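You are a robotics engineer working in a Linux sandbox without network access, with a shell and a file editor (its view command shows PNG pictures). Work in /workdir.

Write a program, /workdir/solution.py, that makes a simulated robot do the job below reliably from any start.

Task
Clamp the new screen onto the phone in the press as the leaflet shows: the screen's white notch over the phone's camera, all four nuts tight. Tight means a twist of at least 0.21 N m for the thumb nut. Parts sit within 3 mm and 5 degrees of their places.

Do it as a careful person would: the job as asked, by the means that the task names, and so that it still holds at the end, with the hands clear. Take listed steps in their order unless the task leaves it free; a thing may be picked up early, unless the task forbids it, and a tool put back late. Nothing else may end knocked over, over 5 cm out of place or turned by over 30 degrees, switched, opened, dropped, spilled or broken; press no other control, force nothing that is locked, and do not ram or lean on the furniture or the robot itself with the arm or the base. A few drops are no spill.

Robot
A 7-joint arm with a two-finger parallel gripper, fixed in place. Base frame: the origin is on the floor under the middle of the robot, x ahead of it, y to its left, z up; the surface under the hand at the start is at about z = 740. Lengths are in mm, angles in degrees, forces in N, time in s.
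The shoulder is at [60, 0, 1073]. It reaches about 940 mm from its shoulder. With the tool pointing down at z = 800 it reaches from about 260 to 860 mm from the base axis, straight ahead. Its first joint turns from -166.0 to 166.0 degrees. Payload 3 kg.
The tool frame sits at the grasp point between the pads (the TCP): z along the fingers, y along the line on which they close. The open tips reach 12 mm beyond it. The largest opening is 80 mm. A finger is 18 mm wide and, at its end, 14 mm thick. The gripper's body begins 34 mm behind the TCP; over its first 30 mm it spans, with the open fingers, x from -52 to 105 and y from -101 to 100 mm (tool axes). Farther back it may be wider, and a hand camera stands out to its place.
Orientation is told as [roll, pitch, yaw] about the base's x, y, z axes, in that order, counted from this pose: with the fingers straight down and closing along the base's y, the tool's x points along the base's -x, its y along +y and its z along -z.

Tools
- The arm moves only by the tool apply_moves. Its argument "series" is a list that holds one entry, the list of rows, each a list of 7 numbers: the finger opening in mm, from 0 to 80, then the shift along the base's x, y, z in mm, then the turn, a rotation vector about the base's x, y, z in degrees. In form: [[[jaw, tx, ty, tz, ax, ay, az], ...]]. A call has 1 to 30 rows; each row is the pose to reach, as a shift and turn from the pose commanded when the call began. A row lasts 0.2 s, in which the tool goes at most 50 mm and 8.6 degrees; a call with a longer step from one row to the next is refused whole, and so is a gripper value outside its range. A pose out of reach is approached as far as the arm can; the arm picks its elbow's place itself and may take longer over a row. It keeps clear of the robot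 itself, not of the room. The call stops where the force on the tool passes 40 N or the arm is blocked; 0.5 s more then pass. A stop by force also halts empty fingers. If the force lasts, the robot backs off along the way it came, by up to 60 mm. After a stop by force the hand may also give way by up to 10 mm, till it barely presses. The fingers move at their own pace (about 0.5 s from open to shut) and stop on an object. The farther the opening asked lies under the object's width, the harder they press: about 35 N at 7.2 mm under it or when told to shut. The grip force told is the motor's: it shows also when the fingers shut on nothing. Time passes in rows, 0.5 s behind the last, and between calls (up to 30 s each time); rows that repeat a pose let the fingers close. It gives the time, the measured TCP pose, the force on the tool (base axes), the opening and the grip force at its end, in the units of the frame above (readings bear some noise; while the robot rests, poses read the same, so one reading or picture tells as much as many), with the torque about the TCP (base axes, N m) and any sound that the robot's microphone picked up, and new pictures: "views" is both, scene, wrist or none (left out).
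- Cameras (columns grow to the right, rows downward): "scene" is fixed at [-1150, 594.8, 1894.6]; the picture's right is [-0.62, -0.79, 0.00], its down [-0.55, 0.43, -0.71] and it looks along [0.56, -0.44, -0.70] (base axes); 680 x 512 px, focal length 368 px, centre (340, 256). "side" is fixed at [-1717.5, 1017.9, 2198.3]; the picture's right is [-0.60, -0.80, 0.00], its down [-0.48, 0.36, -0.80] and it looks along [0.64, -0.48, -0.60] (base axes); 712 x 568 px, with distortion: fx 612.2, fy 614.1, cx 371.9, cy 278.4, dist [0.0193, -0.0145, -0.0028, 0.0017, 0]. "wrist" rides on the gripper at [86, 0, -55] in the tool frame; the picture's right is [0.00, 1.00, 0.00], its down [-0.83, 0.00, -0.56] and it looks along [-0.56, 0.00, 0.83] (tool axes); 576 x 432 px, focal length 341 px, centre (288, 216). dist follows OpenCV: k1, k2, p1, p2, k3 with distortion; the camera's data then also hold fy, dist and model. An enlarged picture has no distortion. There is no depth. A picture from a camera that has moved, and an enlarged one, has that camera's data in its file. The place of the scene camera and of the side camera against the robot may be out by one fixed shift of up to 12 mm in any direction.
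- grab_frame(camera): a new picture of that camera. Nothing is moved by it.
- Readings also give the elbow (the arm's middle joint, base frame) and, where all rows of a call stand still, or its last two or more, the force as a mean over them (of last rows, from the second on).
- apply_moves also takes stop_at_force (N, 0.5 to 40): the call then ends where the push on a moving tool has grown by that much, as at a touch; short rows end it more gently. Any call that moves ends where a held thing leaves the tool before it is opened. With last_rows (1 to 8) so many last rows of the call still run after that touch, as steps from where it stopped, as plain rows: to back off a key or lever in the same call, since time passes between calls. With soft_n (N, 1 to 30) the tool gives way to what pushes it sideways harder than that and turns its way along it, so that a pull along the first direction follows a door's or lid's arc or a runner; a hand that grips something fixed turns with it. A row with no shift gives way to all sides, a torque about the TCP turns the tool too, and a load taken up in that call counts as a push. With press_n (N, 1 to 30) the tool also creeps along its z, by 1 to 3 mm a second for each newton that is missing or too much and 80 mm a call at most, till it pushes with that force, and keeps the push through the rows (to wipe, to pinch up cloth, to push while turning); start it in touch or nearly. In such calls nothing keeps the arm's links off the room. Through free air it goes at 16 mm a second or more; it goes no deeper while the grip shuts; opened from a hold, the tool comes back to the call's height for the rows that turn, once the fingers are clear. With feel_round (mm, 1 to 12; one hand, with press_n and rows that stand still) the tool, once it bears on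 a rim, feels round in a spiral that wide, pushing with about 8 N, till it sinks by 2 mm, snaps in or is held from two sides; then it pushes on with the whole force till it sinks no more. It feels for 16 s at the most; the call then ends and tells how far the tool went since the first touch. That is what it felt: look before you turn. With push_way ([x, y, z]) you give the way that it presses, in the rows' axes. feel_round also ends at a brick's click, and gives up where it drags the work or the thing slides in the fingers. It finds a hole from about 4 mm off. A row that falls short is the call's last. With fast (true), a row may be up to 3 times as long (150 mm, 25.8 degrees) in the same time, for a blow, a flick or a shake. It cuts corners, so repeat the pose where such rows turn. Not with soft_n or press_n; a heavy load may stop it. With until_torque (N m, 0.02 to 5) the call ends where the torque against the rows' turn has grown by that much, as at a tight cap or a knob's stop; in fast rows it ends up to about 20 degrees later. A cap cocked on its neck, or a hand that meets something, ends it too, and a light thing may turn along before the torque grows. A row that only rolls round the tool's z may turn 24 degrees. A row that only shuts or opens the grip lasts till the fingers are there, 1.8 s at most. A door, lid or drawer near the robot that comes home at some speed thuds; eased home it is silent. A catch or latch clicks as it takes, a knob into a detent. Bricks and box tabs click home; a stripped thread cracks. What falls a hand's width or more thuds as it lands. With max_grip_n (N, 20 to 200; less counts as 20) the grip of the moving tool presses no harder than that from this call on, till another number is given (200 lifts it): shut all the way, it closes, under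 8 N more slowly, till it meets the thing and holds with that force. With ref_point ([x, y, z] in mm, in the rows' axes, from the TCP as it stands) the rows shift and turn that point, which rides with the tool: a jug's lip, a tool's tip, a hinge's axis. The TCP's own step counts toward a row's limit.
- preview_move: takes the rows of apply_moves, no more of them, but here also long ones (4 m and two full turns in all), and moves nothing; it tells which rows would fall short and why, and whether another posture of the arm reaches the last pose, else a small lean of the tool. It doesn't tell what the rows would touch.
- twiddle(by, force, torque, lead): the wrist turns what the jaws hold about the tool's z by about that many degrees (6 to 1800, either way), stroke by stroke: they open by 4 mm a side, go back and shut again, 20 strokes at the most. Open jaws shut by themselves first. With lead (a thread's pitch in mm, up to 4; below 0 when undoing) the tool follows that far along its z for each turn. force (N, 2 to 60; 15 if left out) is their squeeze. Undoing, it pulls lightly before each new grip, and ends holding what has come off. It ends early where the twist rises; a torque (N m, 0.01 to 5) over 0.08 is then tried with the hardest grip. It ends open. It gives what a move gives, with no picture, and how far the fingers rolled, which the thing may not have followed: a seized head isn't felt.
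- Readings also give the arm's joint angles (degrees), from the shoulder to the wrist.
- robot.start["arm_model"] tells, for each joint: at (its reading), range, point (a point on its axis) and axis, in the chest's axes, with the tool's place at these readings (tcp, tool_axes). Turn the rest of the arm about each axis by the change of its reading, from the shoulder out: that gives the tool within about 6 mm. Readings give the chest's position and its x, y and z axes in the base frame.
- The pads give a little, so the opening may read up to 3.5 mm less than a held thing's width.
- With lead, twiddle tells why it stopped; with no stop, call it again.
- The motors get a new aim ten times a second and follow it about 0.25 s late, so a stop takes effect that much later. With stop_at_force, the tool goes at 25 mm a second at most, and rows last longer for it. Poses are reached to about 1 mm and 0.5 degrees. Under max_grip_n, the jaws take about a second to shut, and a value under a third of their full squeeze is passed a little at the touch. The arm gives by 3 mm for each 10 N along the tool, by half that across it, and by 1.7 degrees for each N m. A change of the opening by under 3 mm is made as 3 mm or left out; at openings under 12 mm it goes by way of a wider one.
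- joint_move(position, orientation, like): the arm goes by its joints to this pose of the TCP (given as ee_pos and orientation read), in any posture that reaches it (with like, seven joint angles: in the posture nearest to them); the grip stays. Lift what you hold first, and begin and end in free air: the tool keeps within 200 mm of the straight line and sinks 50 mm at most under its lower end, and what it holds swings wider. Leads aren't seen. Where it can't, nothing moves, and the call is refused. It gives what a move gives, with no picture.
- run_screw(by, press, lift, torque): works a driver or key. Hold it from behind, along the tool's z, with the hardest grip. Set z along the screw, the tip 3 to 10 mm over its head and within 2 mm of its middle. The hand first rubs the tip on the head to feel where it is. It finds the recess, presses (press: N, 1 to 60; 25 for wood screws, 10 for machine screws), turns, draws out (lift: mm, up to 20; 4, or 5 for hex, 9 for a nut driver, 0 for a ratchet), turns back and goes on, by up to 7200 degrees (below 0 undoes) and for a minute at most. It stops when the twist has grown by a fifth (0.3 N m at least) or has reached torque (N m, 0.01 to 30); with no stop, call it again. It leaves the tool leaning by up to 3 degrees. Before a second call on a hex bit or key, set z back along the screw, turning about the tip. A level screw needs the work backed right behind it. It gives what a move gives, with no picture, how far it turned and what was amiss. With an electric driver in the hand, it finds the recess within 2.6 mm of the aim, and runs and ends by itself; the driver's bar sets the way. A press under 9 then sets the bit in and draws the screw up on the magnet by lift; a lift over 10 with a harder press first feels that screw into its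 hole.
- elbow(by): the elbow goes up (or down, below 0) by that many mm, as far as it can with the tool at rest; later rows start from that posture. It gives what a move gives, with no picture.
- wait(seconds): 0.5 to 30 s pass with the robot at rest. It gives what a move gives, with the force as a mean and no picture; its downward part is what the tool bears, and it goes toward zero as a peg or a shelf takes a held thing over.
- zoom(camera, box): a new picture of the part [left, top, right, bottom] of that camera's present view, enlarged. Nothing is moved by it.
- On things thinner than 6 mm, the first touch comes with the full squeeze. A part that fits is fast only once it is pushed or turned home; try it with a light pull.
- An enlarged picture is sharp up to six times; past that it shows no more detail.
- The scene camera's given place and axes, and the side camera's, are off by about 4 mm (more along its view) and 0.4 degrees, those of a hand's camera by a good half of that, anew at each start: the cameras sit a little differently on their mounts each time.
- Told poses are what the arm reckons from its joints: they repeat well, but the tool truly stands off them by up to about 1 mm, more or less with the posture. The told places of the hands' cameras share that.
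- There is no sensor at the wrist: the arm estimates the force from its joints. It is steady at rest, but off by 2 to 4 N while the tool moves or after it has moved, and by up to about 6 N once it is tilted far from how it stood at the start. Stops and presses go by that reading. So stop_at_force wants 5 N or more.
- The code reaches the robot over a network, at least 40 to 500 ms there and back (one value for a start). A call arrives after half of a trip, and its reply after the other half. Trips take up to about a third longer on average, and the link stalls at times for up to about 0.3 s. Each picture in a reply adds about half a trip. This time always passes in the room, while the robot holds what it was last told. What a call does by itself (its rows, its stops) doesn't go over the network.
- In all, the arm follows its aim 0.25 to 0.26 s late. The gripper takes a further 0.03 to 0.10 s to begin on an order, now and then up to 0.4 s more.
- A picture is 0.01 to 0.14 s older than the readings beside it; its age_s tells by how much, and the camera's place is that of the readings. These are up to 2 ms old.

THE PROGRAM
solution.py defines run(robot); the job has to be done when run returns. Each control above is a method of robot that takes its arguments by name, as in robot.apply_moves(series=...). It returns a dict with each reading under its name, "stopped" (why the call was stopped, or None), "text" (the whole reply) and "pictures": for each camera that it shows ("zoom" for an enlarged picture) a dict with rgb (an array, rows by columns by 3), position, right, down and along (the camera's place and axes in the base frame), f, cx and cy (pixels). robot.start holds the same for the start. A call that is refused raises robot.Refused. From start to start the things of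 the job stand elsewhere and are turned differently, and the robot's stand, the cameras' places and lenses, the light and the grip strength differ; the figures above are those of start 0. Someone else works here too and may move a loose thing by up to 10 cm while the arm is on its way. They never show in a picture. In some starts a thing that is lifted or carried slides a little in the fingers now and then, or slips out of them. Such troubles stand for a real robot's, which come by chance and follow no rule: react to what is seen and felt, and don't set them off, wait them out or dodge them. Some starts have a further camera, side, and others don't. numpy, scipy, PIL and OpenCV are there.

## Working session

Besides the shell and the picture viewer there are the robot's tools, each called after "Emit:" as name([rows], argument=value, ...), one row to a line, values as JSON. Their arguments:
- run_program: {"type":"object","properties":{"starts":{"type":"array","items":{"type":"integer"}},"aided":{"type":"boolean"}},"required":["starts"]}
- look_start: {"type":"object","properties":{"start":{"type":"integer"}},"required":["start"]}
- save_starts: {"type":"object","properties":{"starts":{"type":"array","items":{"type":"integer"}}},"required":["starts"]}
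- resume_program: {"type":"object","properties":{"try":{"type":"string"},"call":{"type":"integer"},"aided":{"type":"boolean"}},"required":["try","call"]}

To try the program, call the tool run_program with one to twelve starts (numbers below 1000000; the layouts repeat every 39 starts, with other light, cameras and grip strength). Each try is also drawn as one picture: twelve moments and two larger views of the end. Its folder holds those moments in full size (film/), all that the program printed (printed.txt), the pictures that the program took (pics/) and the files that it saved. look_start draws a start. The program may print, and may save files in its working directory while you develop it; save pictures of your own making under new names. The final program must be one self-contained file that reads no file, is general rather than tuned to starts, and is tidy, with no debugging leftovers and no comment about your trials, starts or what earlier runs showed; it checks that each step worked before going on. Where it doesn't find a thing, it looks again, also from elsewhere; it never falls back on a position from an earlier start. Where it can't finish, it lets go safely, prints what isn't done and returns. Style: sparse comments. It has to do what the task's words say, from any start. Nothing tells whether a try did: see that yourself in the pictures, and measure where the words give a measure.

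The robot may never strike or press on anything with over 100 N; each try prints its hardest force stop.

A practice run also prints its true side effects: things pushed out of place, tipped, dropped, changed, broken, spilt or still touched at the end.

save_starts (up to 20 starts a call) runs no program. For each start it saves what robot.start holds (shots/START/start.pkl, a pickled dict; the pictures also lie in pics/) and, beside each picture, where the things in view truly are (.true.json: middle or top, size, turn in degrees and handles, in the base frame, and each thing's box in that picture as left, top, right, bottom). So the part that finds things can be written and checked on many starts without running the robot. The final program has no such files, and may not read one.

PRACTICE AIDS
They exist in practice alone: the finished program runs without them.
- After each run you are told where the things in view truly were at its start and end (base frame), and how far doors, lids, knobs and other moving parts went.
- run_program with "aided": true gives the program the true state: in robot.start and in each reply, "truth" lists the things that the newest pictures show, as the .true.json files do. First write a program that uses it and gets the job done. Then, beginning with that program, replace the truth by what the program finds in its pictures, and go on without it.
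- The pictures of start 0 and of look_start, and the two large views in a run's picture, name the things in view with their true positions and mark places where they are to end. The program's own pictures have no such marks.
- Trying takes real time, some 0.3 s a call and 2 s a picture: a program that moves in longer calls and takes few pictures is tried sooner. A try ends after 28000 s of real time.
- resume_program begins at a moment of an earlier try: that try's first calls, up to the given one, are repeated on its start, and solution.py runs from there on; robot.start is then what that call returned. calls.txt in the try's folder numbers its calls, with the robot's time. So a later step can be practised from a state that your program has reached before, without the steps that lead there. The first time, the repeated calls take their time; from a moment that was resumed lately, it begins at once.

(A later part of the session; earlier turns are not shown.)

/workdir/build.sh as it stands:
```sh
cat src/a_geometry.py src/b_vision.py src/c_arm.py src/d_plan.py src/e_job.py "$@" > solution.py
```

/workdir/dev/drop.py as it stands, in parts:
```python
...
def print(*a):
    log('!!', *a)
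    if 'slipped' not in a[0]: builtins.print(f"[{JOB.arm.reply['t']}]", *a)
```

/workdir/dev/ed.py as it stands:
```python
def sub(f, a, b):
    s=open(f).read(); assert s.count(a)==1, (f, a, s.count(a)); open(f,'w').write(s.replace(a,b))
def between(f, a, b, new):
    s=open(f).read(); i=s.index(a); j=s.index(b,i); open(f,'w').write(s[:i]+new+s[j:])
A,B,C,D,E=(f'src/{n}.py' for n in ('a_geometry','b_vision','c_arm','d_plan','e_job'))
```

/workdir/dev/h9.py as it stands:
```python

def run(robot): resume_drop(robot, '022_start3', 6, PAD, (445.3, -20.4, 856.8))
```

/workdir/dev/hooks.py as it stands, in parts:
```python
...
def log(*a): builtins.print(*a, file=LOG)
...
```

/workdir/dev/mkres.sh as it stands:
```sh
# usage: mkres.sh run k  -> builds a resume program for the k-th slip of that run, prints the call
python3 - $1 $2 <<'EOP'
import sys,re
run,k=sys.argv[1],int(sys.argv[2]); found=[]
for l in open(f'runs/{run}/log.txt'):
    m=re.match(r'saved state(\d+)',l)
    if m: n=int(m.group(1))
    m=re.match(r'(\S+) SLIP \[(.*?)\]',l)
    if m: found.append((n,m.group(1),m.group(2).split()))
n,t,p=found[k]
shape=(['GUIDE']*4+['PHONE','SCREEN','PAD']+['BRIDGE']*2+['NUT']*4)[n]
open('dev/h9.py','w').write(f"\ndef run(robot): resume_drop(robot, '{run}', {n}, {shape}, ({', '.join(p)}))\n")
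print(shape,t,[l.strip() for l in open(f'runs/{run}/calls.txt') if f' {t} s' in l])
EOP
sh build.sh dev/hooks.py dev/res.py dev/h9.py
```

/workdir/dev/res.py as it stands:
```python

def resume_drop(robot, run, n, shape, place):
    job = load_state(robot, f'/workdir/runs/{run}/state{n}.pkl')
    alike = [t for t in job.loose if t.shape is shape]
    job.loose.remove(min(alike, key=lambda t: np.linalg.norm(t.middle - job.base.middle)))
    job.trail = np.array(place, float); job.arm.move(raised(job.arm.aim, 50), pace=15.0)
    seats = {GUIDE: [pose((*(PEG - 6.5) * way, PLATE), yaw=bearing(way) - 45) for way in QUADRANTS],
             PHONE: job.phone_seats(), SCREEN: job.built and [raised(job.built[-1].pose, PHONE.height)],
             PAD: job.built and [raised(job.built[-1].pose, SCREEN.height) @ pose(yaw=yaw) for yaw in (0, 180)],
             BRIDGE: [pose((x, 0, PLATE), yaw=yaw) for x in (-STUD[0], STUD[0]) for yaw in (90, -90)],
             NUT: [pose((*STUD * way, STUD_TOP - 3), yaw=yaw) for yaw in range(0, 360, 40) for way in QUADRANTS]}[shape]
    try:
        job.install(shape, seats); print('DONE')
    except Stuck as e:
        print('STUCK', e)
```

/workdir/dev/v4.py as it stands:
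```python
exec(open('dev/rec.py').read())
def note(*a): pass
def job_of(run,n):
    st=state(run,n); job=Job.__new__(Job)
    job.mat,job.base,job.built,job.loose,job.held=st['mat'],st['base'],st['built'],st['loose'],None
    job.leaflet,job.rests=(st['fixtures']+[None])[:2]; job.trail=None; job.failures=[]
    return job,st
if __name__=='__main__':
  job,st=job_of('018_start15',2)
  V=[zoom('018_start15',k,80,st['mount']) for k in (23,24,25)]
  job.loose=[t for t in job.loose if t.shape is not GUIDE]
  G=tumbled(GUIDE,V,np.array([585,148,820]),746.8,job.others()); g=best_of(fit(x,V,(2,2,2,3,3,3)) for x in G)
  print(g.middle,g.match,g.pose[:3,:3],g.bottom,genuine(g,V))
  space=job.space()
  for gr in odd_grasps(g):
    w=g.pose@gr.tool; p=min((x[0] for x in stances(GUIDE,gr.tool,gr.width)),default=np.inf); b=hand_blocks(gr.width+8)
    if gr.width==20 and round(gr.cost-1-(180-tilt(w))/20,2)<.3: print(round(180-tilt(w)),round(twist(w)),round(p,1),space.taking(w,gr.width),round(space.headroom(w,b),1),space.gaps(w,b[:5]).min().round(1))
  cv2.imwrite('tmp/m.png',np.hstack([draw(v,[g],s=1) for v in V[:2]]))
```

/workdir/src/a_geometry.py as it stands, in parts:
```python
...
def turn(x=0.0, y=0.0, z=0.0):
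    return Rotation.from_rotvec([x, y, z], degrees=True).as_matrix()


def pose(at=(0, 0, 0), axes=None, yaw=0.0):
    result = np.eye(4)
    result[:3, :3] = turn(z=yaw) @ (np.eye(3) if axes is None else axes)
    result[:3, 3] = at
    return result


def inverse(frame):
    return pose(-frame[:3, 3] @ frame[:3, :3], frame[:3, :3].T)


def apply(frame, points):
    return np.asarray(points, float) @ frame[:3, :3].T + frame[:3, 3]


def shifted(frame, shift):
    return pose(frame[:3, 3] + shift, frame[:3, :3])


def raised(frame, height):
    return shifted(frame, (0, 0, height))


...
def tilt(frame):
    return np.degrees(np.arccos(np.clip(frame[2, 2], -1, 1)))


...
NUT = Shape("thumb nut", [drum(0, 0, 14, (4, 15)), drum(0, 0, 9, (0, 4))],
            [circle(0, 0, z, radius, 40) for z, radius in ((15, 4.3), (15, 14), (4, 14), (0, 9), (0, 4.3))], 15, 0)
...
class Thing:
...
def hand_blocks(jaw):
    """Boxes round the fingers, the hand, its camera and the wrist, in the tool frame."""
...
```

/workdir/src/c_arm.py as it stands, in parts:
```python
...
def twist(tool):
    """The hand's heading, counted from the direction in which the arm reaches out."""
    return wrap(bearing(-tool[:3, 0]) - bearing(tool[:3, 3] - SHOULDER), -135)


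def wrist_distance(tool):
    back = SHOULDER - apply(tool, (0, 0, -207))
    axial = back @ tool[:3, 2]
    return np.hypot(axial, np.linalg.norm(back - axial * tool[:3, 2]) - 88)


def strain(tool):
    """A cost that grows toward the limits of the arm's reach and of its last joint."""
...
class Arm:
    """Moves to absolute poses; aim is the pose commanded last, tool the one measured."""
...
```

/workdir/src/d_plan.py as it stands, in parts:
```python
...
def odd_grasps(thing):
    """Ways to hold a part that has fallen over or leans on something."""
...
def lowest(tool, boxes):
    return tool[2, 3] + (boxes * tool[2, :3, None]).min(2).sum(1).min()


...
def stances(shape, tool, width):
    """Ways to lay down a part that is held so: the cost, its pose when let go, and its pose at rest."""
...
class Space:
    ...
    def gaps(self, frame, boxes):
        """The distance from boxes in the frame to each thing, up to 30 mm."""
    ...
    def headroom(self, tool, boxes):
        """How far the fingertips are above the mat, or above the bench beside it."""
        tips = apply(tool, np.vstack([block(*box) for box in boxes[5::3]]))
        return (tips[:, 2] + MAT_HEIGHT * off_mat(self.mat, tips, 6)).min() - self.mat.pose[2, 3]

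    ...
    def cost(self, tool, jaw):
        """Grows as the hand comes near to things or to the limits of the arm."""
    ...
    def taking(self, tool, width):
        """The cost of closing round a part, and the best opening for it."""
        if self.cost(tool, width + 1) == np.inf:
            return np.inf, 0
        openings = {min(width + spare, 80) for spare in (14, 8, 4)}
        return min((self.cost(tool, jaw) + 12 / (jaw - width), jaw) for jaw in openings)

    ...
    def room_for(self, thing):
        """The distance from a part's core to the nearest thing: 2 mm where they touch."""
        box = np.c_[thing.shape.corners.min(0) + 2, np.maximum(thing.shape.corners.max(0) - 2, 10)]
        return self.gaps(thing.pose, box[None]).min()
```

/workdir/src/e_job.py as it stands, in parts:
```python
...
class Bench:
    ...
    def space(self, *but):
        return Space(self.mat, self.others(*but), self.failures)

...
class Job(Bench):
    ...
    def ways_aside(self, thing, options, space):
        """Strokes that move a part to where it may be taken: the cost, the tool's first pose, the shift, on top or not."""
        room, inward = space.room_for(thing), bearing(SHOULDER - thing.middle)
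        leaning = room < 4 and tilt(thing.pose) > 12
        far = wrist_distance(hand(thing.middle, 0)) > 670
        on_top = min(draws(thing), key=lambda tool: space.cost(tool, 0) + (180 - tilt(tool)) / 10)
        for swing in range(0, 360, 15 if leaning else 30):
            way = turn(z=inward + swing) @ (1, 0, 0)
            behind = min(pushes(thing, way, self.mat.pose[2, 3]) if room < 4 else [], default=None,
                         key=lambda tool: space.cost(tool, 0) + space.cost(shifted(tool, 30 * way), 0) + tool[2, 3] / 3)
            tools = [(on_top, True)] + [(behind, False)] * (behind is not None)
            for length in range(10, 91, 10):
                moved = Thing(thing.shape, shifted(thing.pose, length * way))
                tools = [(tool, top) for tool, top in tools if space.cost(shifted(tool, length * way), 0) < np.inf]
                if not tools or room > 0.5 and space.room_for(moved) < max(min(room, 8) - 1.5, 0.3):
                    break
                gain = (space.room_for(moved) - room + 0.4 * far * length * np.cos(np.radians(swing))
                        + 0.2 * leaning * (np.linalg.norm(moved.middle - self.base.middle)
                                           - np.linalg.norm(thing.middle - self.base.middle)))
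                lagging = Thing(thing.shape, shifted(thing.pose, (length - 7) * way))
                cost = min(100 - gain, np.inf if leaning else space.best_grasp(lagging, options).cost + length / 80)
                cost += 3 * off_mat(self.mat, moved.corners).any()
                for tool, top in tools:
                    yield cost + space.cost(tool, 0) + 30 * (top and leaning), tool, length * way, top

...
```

```bash
cd /workdir && cat > dev/v8.py <<'EOF'
__name__='x'
exec(open('dev/v4.py').read())
job,st=job_of('022_start6',10); space=job.space()
g=Thing(NUT,pose((496.7,610.4,762.2),turn(x=180)))
print(job.mat.pose[2,3],g.bottom,space.room_for(g))
rows={}
for gr in odd_grasps(g):
    w=g.pose@gr.tool; p=min((x[0] for x in stances(NUT,gr.tool,gr.width)),default=np.inf)
    if p==np.inf: continue
    c=space.taking(w,gr.width)[0]
    key=(round(180-tilt(w)),w[2,0]>0,round(apply(w,(0,0,12))[2]-747.2,1))
    b=hand_blocks(36)
    row=(c+p+gr.cost,round(p,1),round(c,1),round(gr.cost,1),round(space.headroom(w,b),1),round(lowest(w,b[:5])-747,1))
    if key not in rows or row<rows[key]: rows[key]=row
for k in sorted(rows): print(k,rows[k])
EOF
python3 dev/v8.py
```

```text
747.3531208823356 747.2 30.0
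(9, False, -3.9) (inf, 37.6, inf, 1.4, -5.5, 38.3)
(9, False, -0.9) (inf, 37.0, inf, 1.4, -2.5, 41.3)
(9, False, 0.1) (inf, 36.6, inf, 2.8, -1.5, 42.3)
(9, False, 3.0) (40.47206096011203, 35.7, 1.0, 3.8, 1.5, 45.2)
(9, False, 3.1) (39.6789378592427, 35.9, 1.0, 2.8, 1.5, 45.3)
(9, False, 6.0) (39.86195599549833, 35.1, 1.0, 3.8, 4.5, 48.2)
(18, False, -3.6) (inf, 29.5, inf, 1.9, -6.5, 20.0)
(18, False, -0.6) (inf, 29.0, inf, 1.9, -3.5, 23.0)
(18, False, 0.2) (inf, 28.3, inf, 3.2, -2.7, 23.8)
(18, False, 3.1) (inf, 26.9, inf, 4.2, 0.2, 26.7)
(18, False, 3.2) (inf, 27.4, inf, 3.2, 0.3, 26.8)
(18, False, 6.1) (inf, 26.6, inf, 4.2, 3.2, 29.7)
(27, False, -3.0) (inf, 23.2, inf, 2.4, -7.3, 1.2)
(27, False, -0.0) (inf, 22.9, inf, 2.4, -4.3, 4.2)
(27, False, 0.5) (inf, 22.0, inf, 3.7, -3.7, 4.7)
(27, False, 3.2) (inf, 21.8, inf, 4.7, -1.0, 7.4)
(27, False, 3.5) (inf, 21.8, inf, 3.7, -0.7, 7.7)
(27, False, 6.2) (inf, 21.8, inf, 4.7, 2.0, 10.4)
(36, False, -2.3) (inf, 19.0, inf, 2.8, -7.7, -17.6)
(36, False, 0.7) (inf, 19.0, inf, 2.8, -4.7, -14.6)
(36, False, 1.0) (inf, 19.0, inf, 4.1, -4.5, -14.4)
(36, False, 3.4) (inf, 19.0, inf, 5.1, -2.1, -11.9)
(36, False, 4.0) (inf, 19.0, inf, 4.1, -1.5, -11.4)
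(36, False, 6.4) (inf, 19.0, inf, 5.1, 0.9, -8.9)
(36, True, -2.3) (inf, 33.7, inf, 2.8, -7.7, 12.9)
(36, True, 0.7) (inf, 33.0, inf, 2.8, -4.7, 15.9)
(36, True, 1.0) (inf, 32.0, inf, 4.1, -4.5, 16.1)
(36, True, 3.4) (inf, 30.7, inf, 5.1, -2.1, 18.5)
(36, True, 4.0) (inf, 31.5, inf, 4.1, -1.5, 19.1)
(36, True, 6.4) (inf, 30.3, inf, 5.1, 0.9, 21.5)
(45, False, -1.4) (inf, 18.1, inf, 3.2, -7.9, -35.8)
(45, False, 1.5) (inf, 18.1, inf, 4.6, -5.1, -33.0)
(45, False, 1.6) (inf, 18.1, inf, 3.2, -4.9, -32.8)
(45, False, 3.6) (inf, 18.1, inf, 5.6, -2.9, -30.9)
(45, False, 4.5) (inf, 18.1, inf, 4.6, -2.1, -30.0)
(45, False, 6.6) (inf, 18.1, inf, 5.6, 0.1, -27.9)
(45, True, -1.4) (inf, 26.0, inf, 3.2, -7.9, 1.7)
(45, True, 1.5) (inf, 24.4, inf, 4.6, -5.1, 4.5)
(45, True, 1.6) (inf, 25.7, inf, 3.2, -4.9, 4.7)
(45, True, 3.6) (inf, 23.1, inf, 5.6, -2.9, 6.6)
(45, True, 4.5) (inf, 24.0, inf, 4.6, -2.1, 7.5)
(45, True, 6.6) (inf, 22.8, inf, 5.6, 0.1, 9.6)
(54, False, -0.3) (inf, 18.1, inf, 3.7, -7.7, -53.0)
(54, False, 2.1) (inf, 18.1, inf, 5.0, -5.4, -50.7)
(54, False, 2.7) (inf, 18.1, inf, 3.7, -4.7, -50.0)
(54, False, 3.8) (inf, 18.1, inf, 6.0, -3.6, -48.9)
(54, False, 5.1) (inf, 18.1, inf, 5.0, -2.4, -47.7)
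(54, False, 6.8) (inf, 18.1, inf, 6.0, -0.6, -45.9)
(54, True, -0.3) (inf, 20.3, inf, 3.7, -7.7, -9.5)
(54, True, 2.1) (inf, 19.0, inf, 5.0, -5.4, -7.1)
(54, True, 2.7) (inf, 20.2, inf, 3.7, -4.7, -6.5)
(54, True, 3.8) (inf, 19.0, inf, 6.0, -3.6, -5.3)
(54, True, 5.1) (inf, 19.0, inf, 5.0, -2.4, -4.1)
(54, True, 6.8) (inf, 19.0, inf, 6.0, -0.6, -2.3)
(63, False, 0.9) (inf, 18.1, inf, 4.2, -7.3, -68.8)
(63, False, 2.7) (inf, 18.1, inf, 5.5, -5.4, -67.0)
(63, False, 3.9) (inf, 18.1, inf, 4.2, -4.3, -65.8)
(63, False, 4.1) (inf, 18.1, inf, 6.5, -4.1, -65.6)
(63, False, 5.7) (inf, 18.1, inf, 5.5, -2.4, -64.0)
(63, False, 7.1) (inf, 18.1, inf, 6.5, -1.1, -62.6)
(63, True, 0.9) (inf, 18.1, inf, 4.1, -7.3, -20.2)
(63, True, 2.7) (inf, 18.1, inf, 5.5, -5.4, -18.4)
(63, True, 3.9) (inf, 18.1, inf, 4.1, -4.3, -17.2)
(63, True, 4.1) (inf, 18.1, inf, 6.5, -4.1, -17.1)
(63, True, 5.7) (inf, 18.1, inf, 5.5, -2.4, -15.4)
(63, True, 7.1) (inf, 18.1, inf, 6.5, -1.1, -14.1)
```

```bash
cd /workdir && cat > dev/v8.py <<'EOF'
__name__='x'
exec(open('dev/v4.py').read())
job,st=job_of('022_start6',10); space=job.space()
g=Thing(NUT,pose((496.7,610.4,762.2),turn(x=180)))
print(apply(inverse(job.mat.pose),g.middle))
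for gr in odd_grasps(g):
    w=g.pose@gr.tool
    if round(180-tilt(w))==18 and w[2,0]<0 and apply(w,(0,0,12))[2]-747.2>6:
        b=hand_blocks(29)
        print(round(twist(w)),round(wrist_distance(w)),round(strain(w),1),round(strain(raised(w,50)),1),space.gaps(w,b[:5]).round(),space.cost(w,29))
EOF
python3 dev/v8.py
```

```text
[ 27.29 149.52   7.35]
126 711 3.4 2.8 [ 0. 30. 30. 30. 30. 30. 30. 30. 30. 30. 30. 30. 30. 30. 30. 30. 30.] inf
-55 639 0.5 0.5 [20. 30.  0. 30.  0. 30. 27.  8.  6.  0. 25.  0. 30. 30. 30. 30. 30.] inf
111 697 1.4 0.8 [ 0. 30. 30. 30. 30. 30. 30. 30. 30. 30. 30. 30. 30. 30. 30. 30. 30.] inf
-70 653 0.6 0.6 [ 9. 30. 10. 30.  0. 30. 11. 13. 11.  8. 14.  2. 30. 30. 30. 30. 30.] inf
96 680 0.5 0.5 [ 0. 30. 30. 30. 30. 30. 24. 30. 30. 30. 26. 30. 30. 30. 30. 30. 30.] inf
-85 668 1.9 1.9 [ 0. 30.  3. 30. 17. 30. 11. 23. 21. 11.  0. 27. 30. 30. 30. 30. 30.] inf
81 664 0.4 0.4 [ 0. 30. 11. 30. 30. 30. 15. 30. 30. 23. 12. 30. 30. 30. 30. 30. 30.] inf
-100 685 3.9 3.9 [ 0. 30.  0. 30. 30. 30. 20. 22. 20. 10.  0. 22. 30. 30. 30. 30. 30.] inf
66 649 0.3 0.3 [ 0. 30.  0. 30. 30. 30. 11. 24. 22. 13.  5. 30. 30. 30. 30. 30. 30.] inf
51 636 0.2 0.2 [ 6. 30.  0. 30. 30. 30. 18. 22. 20. 10.  0. 14. 30. 30. 30. 30. 30.] inf
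36 626 0.1 0.1 [14. 30.  0. 30. 29. 30. 30. 22. 20. 10.  1.  5. 30. 30. 30. 30. 30.] inf
21 619 0.0 0.0 [30. 30.  0. 30. 21. 30. 19. 24. 22. 14. 19.  0. 30. 30. 30. 30. 30.] inf
6 616 0.1 0.1 [30. 30.  8. 30. 16. 30.  0. 17. 15. 12. 18.  6. 30. 30. 30. 30. 30.] inf
-9 616 0.2 0.2 [30. 30.  4. 30. 30. 30.  0.  8.  6.  0.  0. 28. 30. 30. 30. 30. 30.] inf
-25 620 0.3 0.3 [30. 30.  0. 30. 30. 30. 10.  8.  6.  0.  0. 24. 30. 30. 30. 30. 30.] inf
-40 628 0.4 0.4 [30. 30.  5. 30. 28. 30. 30.  8.  6.  0.  2.  0. 30. 30. 30. 30. 30.] inf
```

```bash
cd /workdir && python3 - <<'EOF'
exec(open('dev/ed.py').read())
sub(E,"moved = Thing(thing.shape, shifted(thing.pose, length * way))","moved = Thing(thing.shape, shifted(thing.pose, length * way + (0, 0, 4 * leaning)))")
EOF
sed -i '/^job,st=job_of(.022_start6/,$d' dev/v5.py; python3 dev/v5.py; sh dev/mkres.sh 022_start3 -1
```

```text
[406.84 -67.64 768.47] 0.9183673469387755 [ 88.37 -62.99  20.68] [-0.04 -0.67  0.74] 1.208840250118783
1.902242660522461
56.0 [ 14.85 -79.17  31.5 ] [89.86  5.08  0.  ] False
85.6 [ 88.37 -62.99  47.56] [89.86  5.08  0.  ] True
94.9 [ 88.37 -62.99  47.56] [ 37.3 -33.3   0. ] True
99.5 [ 52.17 -87.56  28.5 ] [9.5  3.13 0.  ] False
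106.8 [ 88.37 -62.99  47.56] [ 35.72 -18.01   0.  ] True
[330.27 595.86 768.24] 0.9979338842975206 [-84.84  73.82  20.4 ] [-0.62  0.19  0.76] 1.8773404189846588
1.7735323905944824
59.2 [-91.3   -3.72  31.21] [-5.74 79.79  0.  ] False
71.3 [-91.3   -3.72  31.21] [-3.59 49.87  0.  ] False
89.2 [-84.85  73.82  46.68] [-22.92  66.14  -0.  ] True
92.3 [-84.85  73.82  46.68] [39.29 80.97  0.  ] True
93.7 [-110.72    2.83   31.21] [ 3.78 19.64  0.  ] False
PAD 579.7 ['276 579.7 s apply_moves']
```

Emit:
resume_program(try="022_start3", call=276, aided=true)

```text
start 3: the program ran to its end; ended at 704 s after 67 calls; force stops 0; side effects: none; picture: runs/025_start3/film.png
truly, at the start (base frame, mm): press base middle [469.0, 23.0, 773.0], turned -89.0 degrees; corner guide middle [310.0, 310.0, 756.0], turned -65.0 degrees; corner guide middle [405.0, 404.0, 756.0], turned -175.0 degrees; corner guide middle [441.0, 484.0, 756.0], turned 85.0 degrees; corner guide middle [350.0, 159.0, 756.0], turned -16.0 degrees; screenless phone middle [597.0, 74.0, 750.0], turned -84.0 degrees; new screen middle [480.0, 278.0, 755.0], turned -90.0 degrees; rubber press pad middle [367.0, -161.0, 751.0], turned -110.0 degrees; clamp bridge middle [322.0, -30.0, 762.0], turned -23.0 degrees; clamp bridge middle [503.0, -196.0, 762.0], turned 4.0 degrees; thumb nut middle [414.0, -337.0, 753.0], turned -90.0 degrees; thumb nut middle [550.0, -271.0, 753.0], turned 36.0 degrees; thumb nut middle [575.0, -323.0, 753.0], turned -10.0 degrees; thumb nut middle [389.0, -261.0, 753.0], turned -68.0 degrees; grey work mat middle [481.0, 63.0, 747.0], turned -90.0 degrees; screen press leaflet middle [803.0, 110.0, 873.0], turned -93.0 degrees
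truly, at the end (base frame, mm): press base middle [469.0, 23.0, 773.0], turned -89.0 degrees; corner guide middle [439.0, 83.0, 768.0], turned 90.0 degrees; corner guide middle [499.0, -38.0, 768.0], turned -88.0 degrees; corner guide middle [442.0, -38.0, 768.0], turned -180.0 degrees; corner guide middle [497.0, 84.0, 768.0], turned 0.0 degrees; screenless phone middle [469.0, 23.0, 762.0], turned -89.0 degrees; new screen middle [468.0, 23.0, 768.0], turned -89.0 degrees; rubber press pad middle [469.0, 23.0, 774.0], turned -89.0 degrees; clamp bridge middle [322.0, -30.0, 762.0], turned -23.0 degrees; clamp bridge middle [503.0, -196.0, 762.0], turned 4.0 degrees; thumb nut middle [414.0, -337.0, 753.0], turned -90.0 degrees; thumb nut middle [550.0, -271.0, 753.0], turned 36.0 degrees; thumb nut middle [575.0, -323.0, 753.0], turned -10.0 degrees; thumb nut middle [389.0, -261.0, 753.0], turned -68.0 degrees; grey work mat middle [481.0, 63.0, 747.0], turned -90.0 degrees; screen press leaflet middle [803.0, 110.0, 873.0], turned -93.0 degrees
[640.2] Trying again: the press pad is not where it was.
[664.6] Trying again: the hand could not get where it was sent.
[703.7] DONE
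```

```bash
cd /workdir && cut -c1-230 runs/025_start3/log.txt | head -50; sh dev/mkres.sh 022_start7 -1
```

```text
saved state6.pkl 581.4
581.4 UNWIND [73.5, -53.7, -82.9, 152.8, -65.9, 61.2, -43.5]
['stopped', 'text', '1.64 times; it has an f, cx and cy of its own', 'truth', 'pictures']
600.0 parts: pad[407, -68, 769]1.00/41 pad[407, -68, 769]1.00/41 pad[407, -68, 768]1.00/41
600.0 parts: nut[389, -262, 755]0.95 bridge[503, -197, 763]0.93 nut[551, -272, 755]0.92 nut[414, -339, 755]0.92 nut[576, -324, 755]0.89 pad[407, -68, 769]1.00/41 bridge[322, -30, 763]0.96
600.0 PLAN press pad cost inf
600.0 ASIDE [  6.26 -89.78   0.  ] top False tilt 180 cost 56.1 at [389.99   5.76 779.29]
626.7   drawn: off [ 0.25 -4.27 -0.19] [-0.19 -0.11  0.11] F [-1.3, 1.7, 2.0] w 0.0 17.4 q7 -133.1 
633.2 parts: nut[551, -272, 755]0.92 nut[576, -324, 755]0.89 nut[389, -262, 755]1.00 nut[414, -339, 755]0.98 bridge[323, -30, 763]0.96 bridge[503, -197, 763]0.94 pad[423, -127, 752]0.75
633.2 PLAN press pad cost 2.6 tips [0. 0. 2.] pitch 0 tilt 0 open 70 twist -63 wd 315
640.2   hover: match 0.00 at [ 423.46 -128.29  752.18] moved [ 0.04 -1.39 -0.13] [ 0.    0.   -0.98] err [ 1.46 -2.29 -3.82] yaw -82 tilt 5 #5
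!! Trying again: the press pad is not where it was.
652.3 parts: pad[422, -127, 758]0.97/5 pad[422, -127, 758]0.96/5 pad[422, -127, 758]0.94/5
652.3 parts: nut[551, -272, 755]0.92 nut[576, -324, 755]0.89 nut[414, -339, 755]0.98 bridge[323, -30, 763]0.96 bridge[503, -197, 763]0.94 nut[389, -261, 755]0.99 pad[422, -127, 758]0.97/5
652.3 PLAN press pad cost 2.5 tips [0. 0. 2.] pitch 0 tilt 5 open 70 twist -63 wd 314
652.3 UNWIND [39.2, -37.3, -61.0, 150.1, -53.2, 53.1, -104.9]
664.6   nopath: off [ 28.69 -43.38 180.07] [   0.19    6.63 -156.51] F [-1.7, -0.3, 2.9] w 69.9 0.1 q7 -140.5 
!! Trying again: the hand could not get where it was sent.
671.3 parts: nut[551, -272, 755]0.92 nut[576, -324, 755]0.89 bridge[503, -197, 763]0.94 nut[414, -338, 755]0.99 nut[389, -261, 755]0.99 pad[422, -126, 758]0.95/5 bridge[323, -30, 763]0.95
671.3 PLAN press pad cost 2.6 tips [0. 0. 2.] pitch 0 tilt 5 open 70 twist 117 wd 313
679.2   hover: match 1.00 at [ 421.54 -127.12  758.09] moved [-0.39 -0.78 -0.3 ] [0.23 0.36 0.14] err [-0.46 -1.12  2.09] yaw -82 tilt 5 #10
684.5   down: off [ 0.02 -0.13 -0.15] [ 0.25  0.16 -0.23] F [-0.9, 0.8, 2.3] w 69.9 0.0 q7 -138.0 
686.3   gripped: off [ 0.02 -0.13 -0.25] [ 0.13  0.25 -0.23] F [-0.8, 0.6, 2.1] w 53.4 22.5 q7 -137.9 
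693.0   held: match 1.00 at [468.    21.71 820.66] moved [-0.42 -0.36  0.32] [-0.27  0.05 -0.21] err [ 0.   -1.29  2.66] yaw -89 tilt 0 #11
693.0   base: match 0.88 at [469.15  21.92 774.66] moved [ 0.44  0.4  -0.14] [ 0.    0.   -0.22] err [ 0.15 -1.08  1.66] yaw -89 tilt 0 #12
699.6   seated: off [ 0.05 -0.39  0.8 ] [-0.03  0.05  0.23] F [0.6, 0.9, 4.7] w 53.4 22.8 q7 -86.9 
703.7   check: match 1.00 at [469.33  21.91 776.1 ] moved [ 0.18 -0.01  0.44] [ 0.2  -0.13  0.22] err [ 0.33 -1.09  2.1 ] yaw -89 tilt 0 #13
!! DONE
PHONE 463.0 ['216 463.0 s apply_moves']
```

```bash
cd /workdir && cat >> dev/hooks.py <<'EOF'

def can_follow(self, path):
    samples = path[::-1][::len(path) // 30 + 1][::-1]
    text = self.robot.preview_move(series=self.rows(samples))["text"]
    ok = "would fall short: row" not in text
    if not ok: log(f"{self.reply['t']}     preview ({len(samples)} rows, q {self.reply['joint angles']}, twist {twist(path[0]):.0f}->{twist(path[-1]):.0f}):", text[:420].replace('\n', ' | '))
    return ok
Arm.can_follow = can_follow
EOF
sh dev/mkres.sh 022_start7 -1; grep -c preview runs/025_start3/calls.txt; ls runs/025_start3
```

```text
PHONE 463.0 ['216 463.0 s apply_moves']
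22
calls.txt
film
film.png
log.txt
pics
printed.txt
solution.py
state6.pkl
```

Emit:
resume_program(try="022_start7", call=216, aided=true)

```text
start 7: the program ran to its end; ended at 544 s after 39 calls; force stops 0; side effects: none; picture: runs/026_start7/film.png
truly, at the start (base frame, mm): press base middle [341.0, 484.0, 773.0], turned -43.0 degrees; corner guide middle [130.0, 819.0, 756.0], turned 134.0 degrees; corner guide middle [191.0, 542.0, 756.0], turned -119.0 degrees; corner guide middle [138.0, 758.0, 756.0], turned -142.0 degrees; corner guide middle [77.0, 737.0, 756.0], turned -110.0 degrees; screenless phone middle [362.0, 717.0, 750.0], turned 144.0 degrees; new screen middle [202.0, 689.0, 755.0], turned -45.0 degrees; rubber press pad middle [580.0, 460.0, 751.0], turned -48.0 degrees; clamp bridge middle [238.0, 412.0, 762.0], turned -131.0 degrees; clamp bridge middle [511.0, 403.0, 762.0], turned 28.0 degrees; thumb nut middle [549.0, 176.0, 753.0], turned -83.0 degrees; thumb nut middle [392.0, 291.0, 753.0], turned 76.0 degrees; thumb nut middle [639.0, 385.0, 753.0], turned -138.0 degrees; thumb nut middle [588.0, 230.0, 753.0], turned 46.0 degrees; grey work mat middle [354.0, 537.0, 747.0], turned -45.0 degrees
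truly, at the end (base frame, mm): press base middle [341.0, 484.0, 773.0], turned -43.0 degrees; corner guide middle [277.0, 505.0, 768.0], turned 139.0 degrees; corner guide middle [316.0, 546.0, 768.0], turned 47.0 degrees; corner guide middle [365.0, 421.0, 768.0], turned -133.0 degrees; corner guide middle [404.0, 463.0, 768.0], turned -44.0 degrees; screenless phone middle [340.0, 484.0, 762.0], turned -44.0 degrees; new screen middle [202.0, 689.0, 755.0], turned -45.0 degrees; rubber press pad middle [580.0, 460.0, 751.0], turned -48.0 degrees; clamp bridge middle [238.0, 412.0, 762.0], turned -131.0 degrees; clamp bridge middle [511.0, 403.0, 762.0], turned 28.0 degrees; thumb nut middle [549.0, 176.0, 753.0], turned -83.0 degrees; thumb nut middle [392.0, 291.0, 753.0], turned 76.0 degrees; thumb nut middle [639.0, 385.0, 753.0], turned -138.0 degrees; thumb nut middle [588.0, 230.0, 753.0], turned 46.0 degrees; grey work mat middle [354.0, 537.0, 747.0], turned -45.0 degrees; screen press leaflet middle [530.0, 811.0, 873.0], turned -37.0 degrees
[543.6] DONE
```

```bash
cd /workdir && cut -c1-230 runs/026_start7/log.txt | head -30; sh dev/mkres.sh 022_start6 -1; grep -n "stop:" runs/022_start6/log.txt | cut -c1-220
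```

```text
saved state4.pkl 464.6
['stopped', 'text', '2.06 times; it has an f, cx and cy of its own', 'truth', 'pictures']
477.7 parts: phone[330, 596, 768]1.00/41 phone[330, 596, 768]1.00/41 phone[330, 596, 768]1.00/41
477.7 parts: nut[392, 292, 755]0.97 pad[581, 460, 752]0.96 bridge[237, 413, 764]0.94 nut[588, 230, 755]0.93 nut[549, 177, 755]0.90 nut[639, 386, 755]0.89 bridge[511, 404, 763]0.88 screen[202, 690, 756]0.97 phone[330, 596, 768]1.00
477.7 PLAN phone cost inf
477.7 ASIDE [50.78 61.82  0.  ] top False tilt 180 cost 59.2 at [272.29 544.26 779.05]
506.1   drawn: off [3.23 4.11 0.35] [ 0.14  0.01 -0.1 ] F [0.5, -1.5, -2.0] w 0.0 22.6 q7 9.9 
510.7 parts: nut[392, 292, 755]0.97 pad[581, 460, 752]0.96 bridge[237, 413, 764]0.94 nut[588, 230, 755]0.93 nut[549, 177, 755]0.90 nut[639, 386, 755]0.89 bridge[511, 404, 763]0.88 screen[202, 690, 756]0.97 phone[363, 630, 752]0.90
510.7 PLAN phone cost 4.4 tips [0.  0.  4.2] pitch 0 tilt 0 open 70 twist -36 wd 619
517.3   hover: match 1.00 at [363.21 629.3  752.19] moved [-0.28 -0.28  0.51] [ 0. -0.  0.] err [-0.79  1.3   2.19] yaw -151 tilt 0 #5
522.5   down: off [ 0.39  0.1  -0.39] [ 0.05 -0.09  0.22] F [-0.6, -1.6, -1.1] w 70.0 0.0 q7 27.4 
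523.7   gripped: off [-0.01  0.3  -0.39] [-0.    0.    0.22] F [-0.6, -1.7, -1.7] w 55.0 42.0 q7 27.5 
530.7   held: match 1.00 at [341.25 484.12 820.41] moved [-0.03  0.14  0.12] [ 0.15 -0.11 -0.04] err [0.25 0.12 2.41] yaw -44 tilt 0 #6
530.7   base: match 0.91 at [340.62 484.38 774.7 ] moved [-0.36  0.48 -0.14] [-0.    0.   -0.08] err [-0.38  0.38  1.7 ] yaw -43 tilt 0 #7
539.6   seated: off [-0.19  0.33 -0.09] [ 0.43  0.18 -0.57] F [-0.9, -1.3, 2.6] w 55.0 41.7 q7 -73.0 
543.6   check: match 1.00 at [340.58 484.71 764.36] moved [-0.03  0.32  0.16] [ 0.05 -0.06 -0.56] err [0.58 0.71 2.36] yaw -44 tilt 0 #8
!! DONE
NUT 1228.5 ['498 1228.5 s apply_moves']
9:65.9     stop: DEV: the held thing left the tool [290.7, 588.8, 823.8] [-2.8, -0.5, 0.9]
30:148.0     stop: DEV: the held thing left the tool [423.7, 517.6, 840.4] [-1.8, 0.6, 1.4]
58:257.2     stop: DEV: the held thing left the tool [311.0, 610.5, 831.9] [-1.6, 0.8, -0.2]
86:366.1     stop: DEV: the held thing left the tool [423.9, 517.7, 840.7] [-2.8, 0.5, 1.2]
103:487.2     stop: stopped in row 16: the force on the tool passed its limit at 40 N (the readings are from after the stop); the  [421.9, 528.0, 797.0] [-2.2, 1.1, 1.7]
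146:690.1     stop: DEV: the held thing left the tool [369.5, 560.6, 834.3] [-1.9, 0.2, 0.5]
159:736.6     stop: DEV: the held thing left the tool [324.8, 594.3, 832.6] [-2.5, -0.1, 1.0]
180:811.9     stop: DEV: the held thing left the tool [639.3, 402.7, 793.9] [-0.5, -0.5, 0.1]
201:891.3     stop: DEV: the held thing left the tool [379.1, 540.7, 866.1] [-1.1, 0.9, 0.1]
236:1047.9     stop: DEV: the held thing left the tool [526.2, 367.1, 808.9] [-1.9, 0.2, 2.4]
257:1131.7     stop: DEV: the held thing left the tool [476.3, 373.9, 801.7] [-0.8, -1.6, 0.6]
279:1228.5     stop: DEV: the held thing left the tool [416.6, 559.8, 837.2] [-1.8, 0.9, 2.0]
```

```bash
cd /workdir && sed -n 86,112p runs/022_start6/log.txt | cut -c1-260
```

```text
366.1     stop: DEV: the held thing left the tool [423.9, 517.7, 840.7] [-2.8, 0.5, 1.2]
DROP corner guide over [-60.67 -29.11  85.4 ]
366.1 SLIP [423.9 517.7 840.7] w 37.5 DEV: the held thing left the tool
!! Trying again: the corner guide slipped out of the fingers.
383.0 parts: guide[357, 522, 773]0.85/89 guide[357, 522, 773]0.84/90 guide[357, 522, 773]0.79/90
383.0 parts: nut[445, 240, 755]0.96 nut[513, 265, 755]0.96 phone[259, 794, 752]0.92 nut[569, 156, 755]0.92 nut[685, 281, 755]0.89 bridge[421, 353, 763]0.88 pad[649, 398, 752]1.00 bridge[558, 326, 763]0.97 screen[213, 673, 756]0.81 guide[357, 522, 773]0.85/90
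383.0 PLAN corner guide cost inf
383.0 DRAW [ 69.35 -39.88   0.  ] tilt 180 cost 29.6
419.1   pressed: off [ 0.46  0.68 -0.8 ] [ 0.04 -0.14  0.1 ] F [-2.6, -1.7, 9.1] w 0.0 26.7 q7 75.7 
424.0   drawn: off [ 67.26 -39.12 -17.4 ] [ 0.04 -0.14  0.1 ] F [-2.5, 0.1, 1.1] w 0.0 27.6 q7 67.6 
430.6 parts: nut[445, 240, 755]0.96 nut[513, 265, 755]0.96 phone[259, 794, 752]0.92 nut[569, 156, 755]0.92 nut[685, 281, 755]0.89 bridge[421, 353, 763]0.88 pad[649, 398, 752]1.00 bridge[558, 326, 763]0.97 screen[213, 673, 756]0.81
!! Trying again: the corner guide was not seen where it had been.
445.6 parts: guide[368, 530, 773]0.85/90 guide[368, 530, 773]0.84/90 guide[368, 530, 773]0.78/90
445.6 parts: nut[445, 240, 755]0.96 nut[513, 265, 755]0.96 phone[259, 794, 752]0.92 nut[569, 156, 755]0.92 nut[685, 281, 755]0.89 bridge[421, 353, 763]0.88 pad[649, 398, 752]1.00 bridge[558, 326, 763]0.97 screen[213, 673, 756]0.81 guide[368, 530, 772]0.86/90
445.6 PLAN corner guide cost inf
445.6 DRAW [80.   -0.52  0.  ] tilt 180 cost 26.1
483.3   pressed: off [-0.01  0.6  -0.65] [-0.19 -0.12 -0.03] F [-1.5, -2.5, 10.1] w 0.0 19.3 q7 -7.3 
487.2     stop: stopped in row 16: the force on the tool passed its limit at 40 N (the readings are from after the stop); the  [421.9, 528.0, 797.0] [-2.2, 1.1, 1.7]
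487.2   drawn: off [52.79  0.5  -0.55] [-0.02  0.36  0.07] F [-2.2, 1.1, 1.7] w 0.3 1.3 q7 -11.5 stopped in row 16: the force on the tool passed its limit at 40 N (the
491.8 parts: nut[445, 240, 755]0.96 nut[513, 265, 755]0.96 phone[259, 794, 752]0.92 nut[569, 156, 755]0.92 nut[685, 281, 755]0.89 bridge[421, 353, 763]0.88 pad[649, 398, 752]1.00 bridge[558, 326, 763]0.97 screen[213, 673, 756]0.81
!! Trying again: the corner guide was not seen where it had been.
506.3 parts: guide[414, 531, 772]0.83/89 guide[414, 531, 772]0.82/90 guide[414, 531, 772]0.81/90
506.3 parts: nut[445, 240, 755]0.96 nut[513, 265, 755]0.96 phone[259, 794, 752]0.92 nut[569, 156, 755]0.92 nut[685, 281, 755]0.89 bridge[421, 353, 763]0.88 pad[649, 398, 752]1.00 bridge[558, 326, 763]0.97 screen[213, 673, 756]0.81 guide[414, 531, 772]0.81/90
506.3 PLAN corner guide cost inf
506.3 DRAW [ 35.17 -71.86   0.  ] tilt 180 cost 20.8
541.0   pressed: off [ 0.37  0.39 -0.34] [-0.08  0.06  0.02] F [-3.2, -1.6, 8.7] w 0.0 29.1 q7 -9.6 
546.0   drawn: off [ 34.87 -71.61 -18.24] [-0.19 -0.11  0.12] F [-1.2, 1.9, 3.6] w 0.0 29.3 q7 -17.0 
```

Emit:
resume_program(try="022_start6", call=498, aided=true)

```text
start 6: the program ran to its end; ended at 1382 s after 64 calls; force stops 1, the hardest at 40 N; side effects: none; picture: runs/027_start6/film.png
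truly, at the start (base frame, mm): press base middle [367.0, 563.0, 773.0], turned 117.0 degrees; corner guide middle [106.0, 658.0, 756.0], turned 133.0 degrees; corner guide middle [150.0, 639.0, 756.0], turned 111.0 degrees; corner guide middle [184.0, 475.0, 756.0], turned 73.0 degrees; corner guide middle [164.0, 557.0, 756.0], turned -54.0 degrees; screenless phone middle [259.0, 792.0, 750.0], turned -48.0 degrees; new screen middle [216.0, 676.0, 755.0], turned -45.0 degrees; rubber press pad middle [649.0, 397.0, 751.0], turned -2.0 degrees; clamp bridge middle [420.0, 353.0, 762.0], turned 164.0 degrees; clamp bridge middle [558.0, 326.0, 762.0], turned 26.0 degrees; thumb nut middle [445.0, 240.0, 753.0], turned -154.0 degrees; thumb nut middle [684.0, 280.0, 753.0], turned -77.0 degrees; thumb nut middle [568.0, 156.0, 753.0], turned -127.0 degrees; thumb nut middle [512.0, 265.0, 753.0], turned -57.0 degrees
truly, at the end (base frame, mm): press base middle [367.0, 563.0, 773.0], turned 117.0 degrees; corner guide middle [421.0, 522.0, 768.0], turned -63.0 degrees; corner guide middle [314.0, 605.0, 768.0], turned 117.0 degrees; corner guide middle [369.0, 496.0, 768.0], turned -151.0 degrees; corner guide middle [365.0, 631.0, 768.0], turned 26.0 degrees; screenless phone middle [367.0, 563.0, 762.0], turned -63.0 degrees; new screen middle [368.0, 564.0, 768.0], turned -63.0 degrees; rubber press pad middle [367.0, 564.0, 774.0], turned 117.0 degrees; clamp bridge middle [379.0, 540.0, 774.0], turned -63.0 degrees; clamp bridge middle [356.0, 586.0, 774.0], turned -63.0 degrees; thumb nut middle [417.0, 559.0, 804.0], turned 58.0 degrees; thumb nut middle [684.0, 280.0, 753.0], turned -77.0 degrees; thumb nut middle [568.0, 156.0, 753.0], turned -127.0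 degrees; thumb nut middle [318.0, 567.0, 804.0], turned 45.0 degrees; grey work mat middle [367.0, 522.0, 747.0], turned -45.0 degrees; screen press leaflet middle [559.0, 771.0, 873.0], turned -48.0 degrees
[1381.0] DONE
```

```bash
cd /workdir && cut -c1-230 runs/027_start6/log.txt | head -50; sh dev/mkres.sh 022_start4 -2
```

```text
saved state10.pkl 1230.2
['stopped', 'text', '1.92 times; it has an f, cx and cy of its own', 'truth', 'pictures']
1244.7 parts: nut[497, 611, 755]0.86/179 nut[497, 611, 755]0.86/179 nut[496, 609, 756]0.68/17
1244.7 parts: nut[683, 281, 755]0.87 nut[567, 157, 755]0.84 nut[496, 611, 755]0.85/180
1244.7 PLAN thumb nut cost 48.7 tips [ 0.    0.78 11.94] pitch 171 tilt 9 open 42 twist 2 wd 642
1268.7   hover: match 0.95 at [496.66 610.67 754.86] moved [ 0.21 -0.04 -0.26] [-0.  0.  0.] err [-0.34  0.67  1.86] yaw -27 tilt 180 #4
1274.6   down: off [0.54 0.05 0.03] [-0.    0.    0.03] F [-0.7, 0.2, 0.7] w 42.1 0.0 q7 -17.0 
1276.0   gripped: off [0.44 0.05 0.03] [-0.    0.    0.03] F [-0.4, 0.1, 0.9] w 26.7 37.7 q7 -17.0 
1277.5   park: match 1.00 at [475.87 375.64 761.35] moved [0. 0. 0.] [0. 0. 0.]  #4
1284.2   held: match 0.96 at [475.97 374.54 796.46] moved [-0.27 -0.82  0.73] [ 0.02  0.02 -0.06] err [-0.03 -0.46  1.46] yaw -13 tilt 114 #5
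1295.8 parts: nut[683, 281, 755]0.87 nut[567, 157, 755]0.84 nut[481, 380, 761]0.71/91
1295.8 PLAN thumb nut cost 19.1 tips [0.   8.02 5.91] pitch 63 tilt 28 open 42 twist 28 wd 429
1305.7   hover: match 0.85 at [480.91 378.67 760.9 ] moved [ 0.2  -1.15 -0.14] [-1.03  0.41 -1.1 ] err [-0.09 -1.33  1.9 ] yaw -21 tilt 90 #7
1311.3   down: off [0.1  0.25 0.25] [ 0.06 -0.2  -0.13] F [-0.7, 0.5, -0.2] w 41.9 0.2 q7 -121.8 
1312.7   gripped: off [0.1  0.15 0.25] [ 0.06 -0.2  -0.13] F [-0.6, 0.0, -0.8] w 25.4 37.2 q7 -121.7 
1314.3   park: match 1.00 at [475.87 375.64 754.85] moved [0. 0. 0.] [0. 0. 0.] err [-5.13 -4.36 -4.15] yaw -21 tilt 90 #7
1320.9   held: match 0.96 at [475.16 374.53 788.53] moved [-0.76 -1.24  0.44] [ 1.29 -0.72 -0.07] err [ 0.16 -0.47  2.53] yaw -37 tilt 11 #8
1332.0 parts: nut[683, 281, 755]0.87 nut[567, 157, 755]0.84 nut[475, 376, 755]1.00
1332.0 PLAN thumb nut cost 1.0 tips [0.  0.  2.5] pitch 0 tilt 0 open 42 twist 2 wd 484
1337.9   hover: match 0.99 at [474.9  376.25 754.76] moved [-0.46  0.07 -0.09] [-0.  0.  0.] err [-1.1   0.25  1.76] yaw -38 tilt 0 #10
1343.9   down: off [ 0.5   0.25 -0.16] [0.07 0.07 0.06] F [-2.4, -1.7, 2.5] w 41.9 0.1 q7 -28.6 
1345.8   gripped: off [ 0.5   0.15 -0.26] [ 0.07  0.07 -0.04] F [-2.8, -1.8, 2.4] w 26.7 38.1 q7 -28.6 
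1353.1   held: match 0.93 at [415.76 561.3  822.44] moved [ 0.18  1.68 -0.72] [ 0.04 -0.05  0.  ] err [-0.24  0.3   1.44] yaw -5 tilt 0 #11
1353.1   base: match 0.86 at [366.92 563.47 774.22] moved [ 0.06 -0.49 -0.02] [0.   0.   0.05] err [-0.08  0.47  1.22] yaw 117 tilt 0 #12
1359.9   seated: off [ 0.06  0.33 -0.18] [ 0.07 -0.36  0.32] F [-3.1, -0.2, 4.8] w 26.7 38.5 q7 -35.2 
1378.0 ee_pos: [416.6, 559.6, 812.0] | orientation: [-0.3, -0.4, -42.8] | torque: [-0.1, -0.16, 0.08] | gripper_width: 42.1 | stops so far: 1, the hardest at 40 N | fingers rolled: 300.0 | strokes: 3
1381.0   check: match 1.00 at [415.72 559.59 805.13] moved [-0.46 -0.14 -0.58] [0.09 0.03 0.  ] err [-1.28  0.59  1.13] yaw 58 tilt 0 #13
!! DONE
BRIDGE 929.2 ['372 929.2 s apply_moves']
```

Emit:
resume_program(try="022_start4", call=372, aided=true)

```text
start 4: the program ran to its end; ended at 1156 s after 93 calls; force stops 0; side effects: none; picture: runs/028_start4/film.png
truly, at the start (base frame, mm): press base middle [308.0, 515.0, 773.0], turned 152.0 degrees; corner guide middle [-79.0, 628.0, 756.0], turned -53.0 degrees; corner guide middle [49.0, 660.0, 756.0], turned -42.0 degrees; corner guide middle [89.0, 720.0, 756.0], turned -34.0 degrees; corner guide middle [7.0, 709.0, 756.0], turned -19.0 degrees; screenless phone middle [205.0, 693.0, 750.0], turned -41.0 degrees; new screen middle [131.0, 619.0, 755.0], turned -45.0 degrees; rubber press pad middle [593.0, 349.0, 751.0], turned 93.0 degrees; clamp bridge middle [243.0, 334.0, 762.0], turned -11.0 degrees; clamp bridge middle [633.0, 241.0, 762.0], turned -29.0 degrees; thumb nut middle [499.0, 83.0, 753.0], turned -159.0 degrees; thumb nut middle [512.0, 178.0, 753.0], turned -7.0 degrees; thumb nut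 middle [542.0, 259.0, 753.0], turned 104.0 degrees; thumb nut middle [431.0, 169.0, 753.0], turned -39.0 degrees; grey work mat middle [283.0, 467.0, 747.0], turned -45.0 degrees
truly, at the end (base frame, mm): press base middle [308.0, 515.0, 773.0], turned 152.0 degrees; corner guide middle [241.0, 519.0, 768.0], turned 154.0 degrees; corner guide middle [267.0, 570.0, 768.0], turned 62.0 degrees; corner guide middle [375.0, 512.0, 768.0], turned -28.0 degrees; corner guide middle [347.0, 462.0, 768.0], turned -118.0 degrees; screenless phone middle [307.0, 516.0, 762.0], turned -28.0 degrees; new screen middle [309.0, 515.0, 768.0], turned -28.0 degrees; rubber press pad middle [308.0, 516.0, 774.0], turned 152.0 degrees; clamp bridge middle [330.0, 504.0, 774.0], turned 152.0 degrees; clamp bridge middle [633.0, 241.0, 762.0], turned -30.0 degrees; thumb nut middle [499.0, 83.0, 753.0], turned -159.0 degrees; thumb nut middle [542.0, 259.0, 753.0], turned 104.0 degrees; grey work mat middle [283.0, 467.0, 747.0], turned -45.0 degrees; screen press leaflet middle [471.0, 708.0, 873.0], turned -42.0 degrees
[990.5] Trying again: the clamp bridge slipped out of the fingers.
[1155.5] DONE
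```

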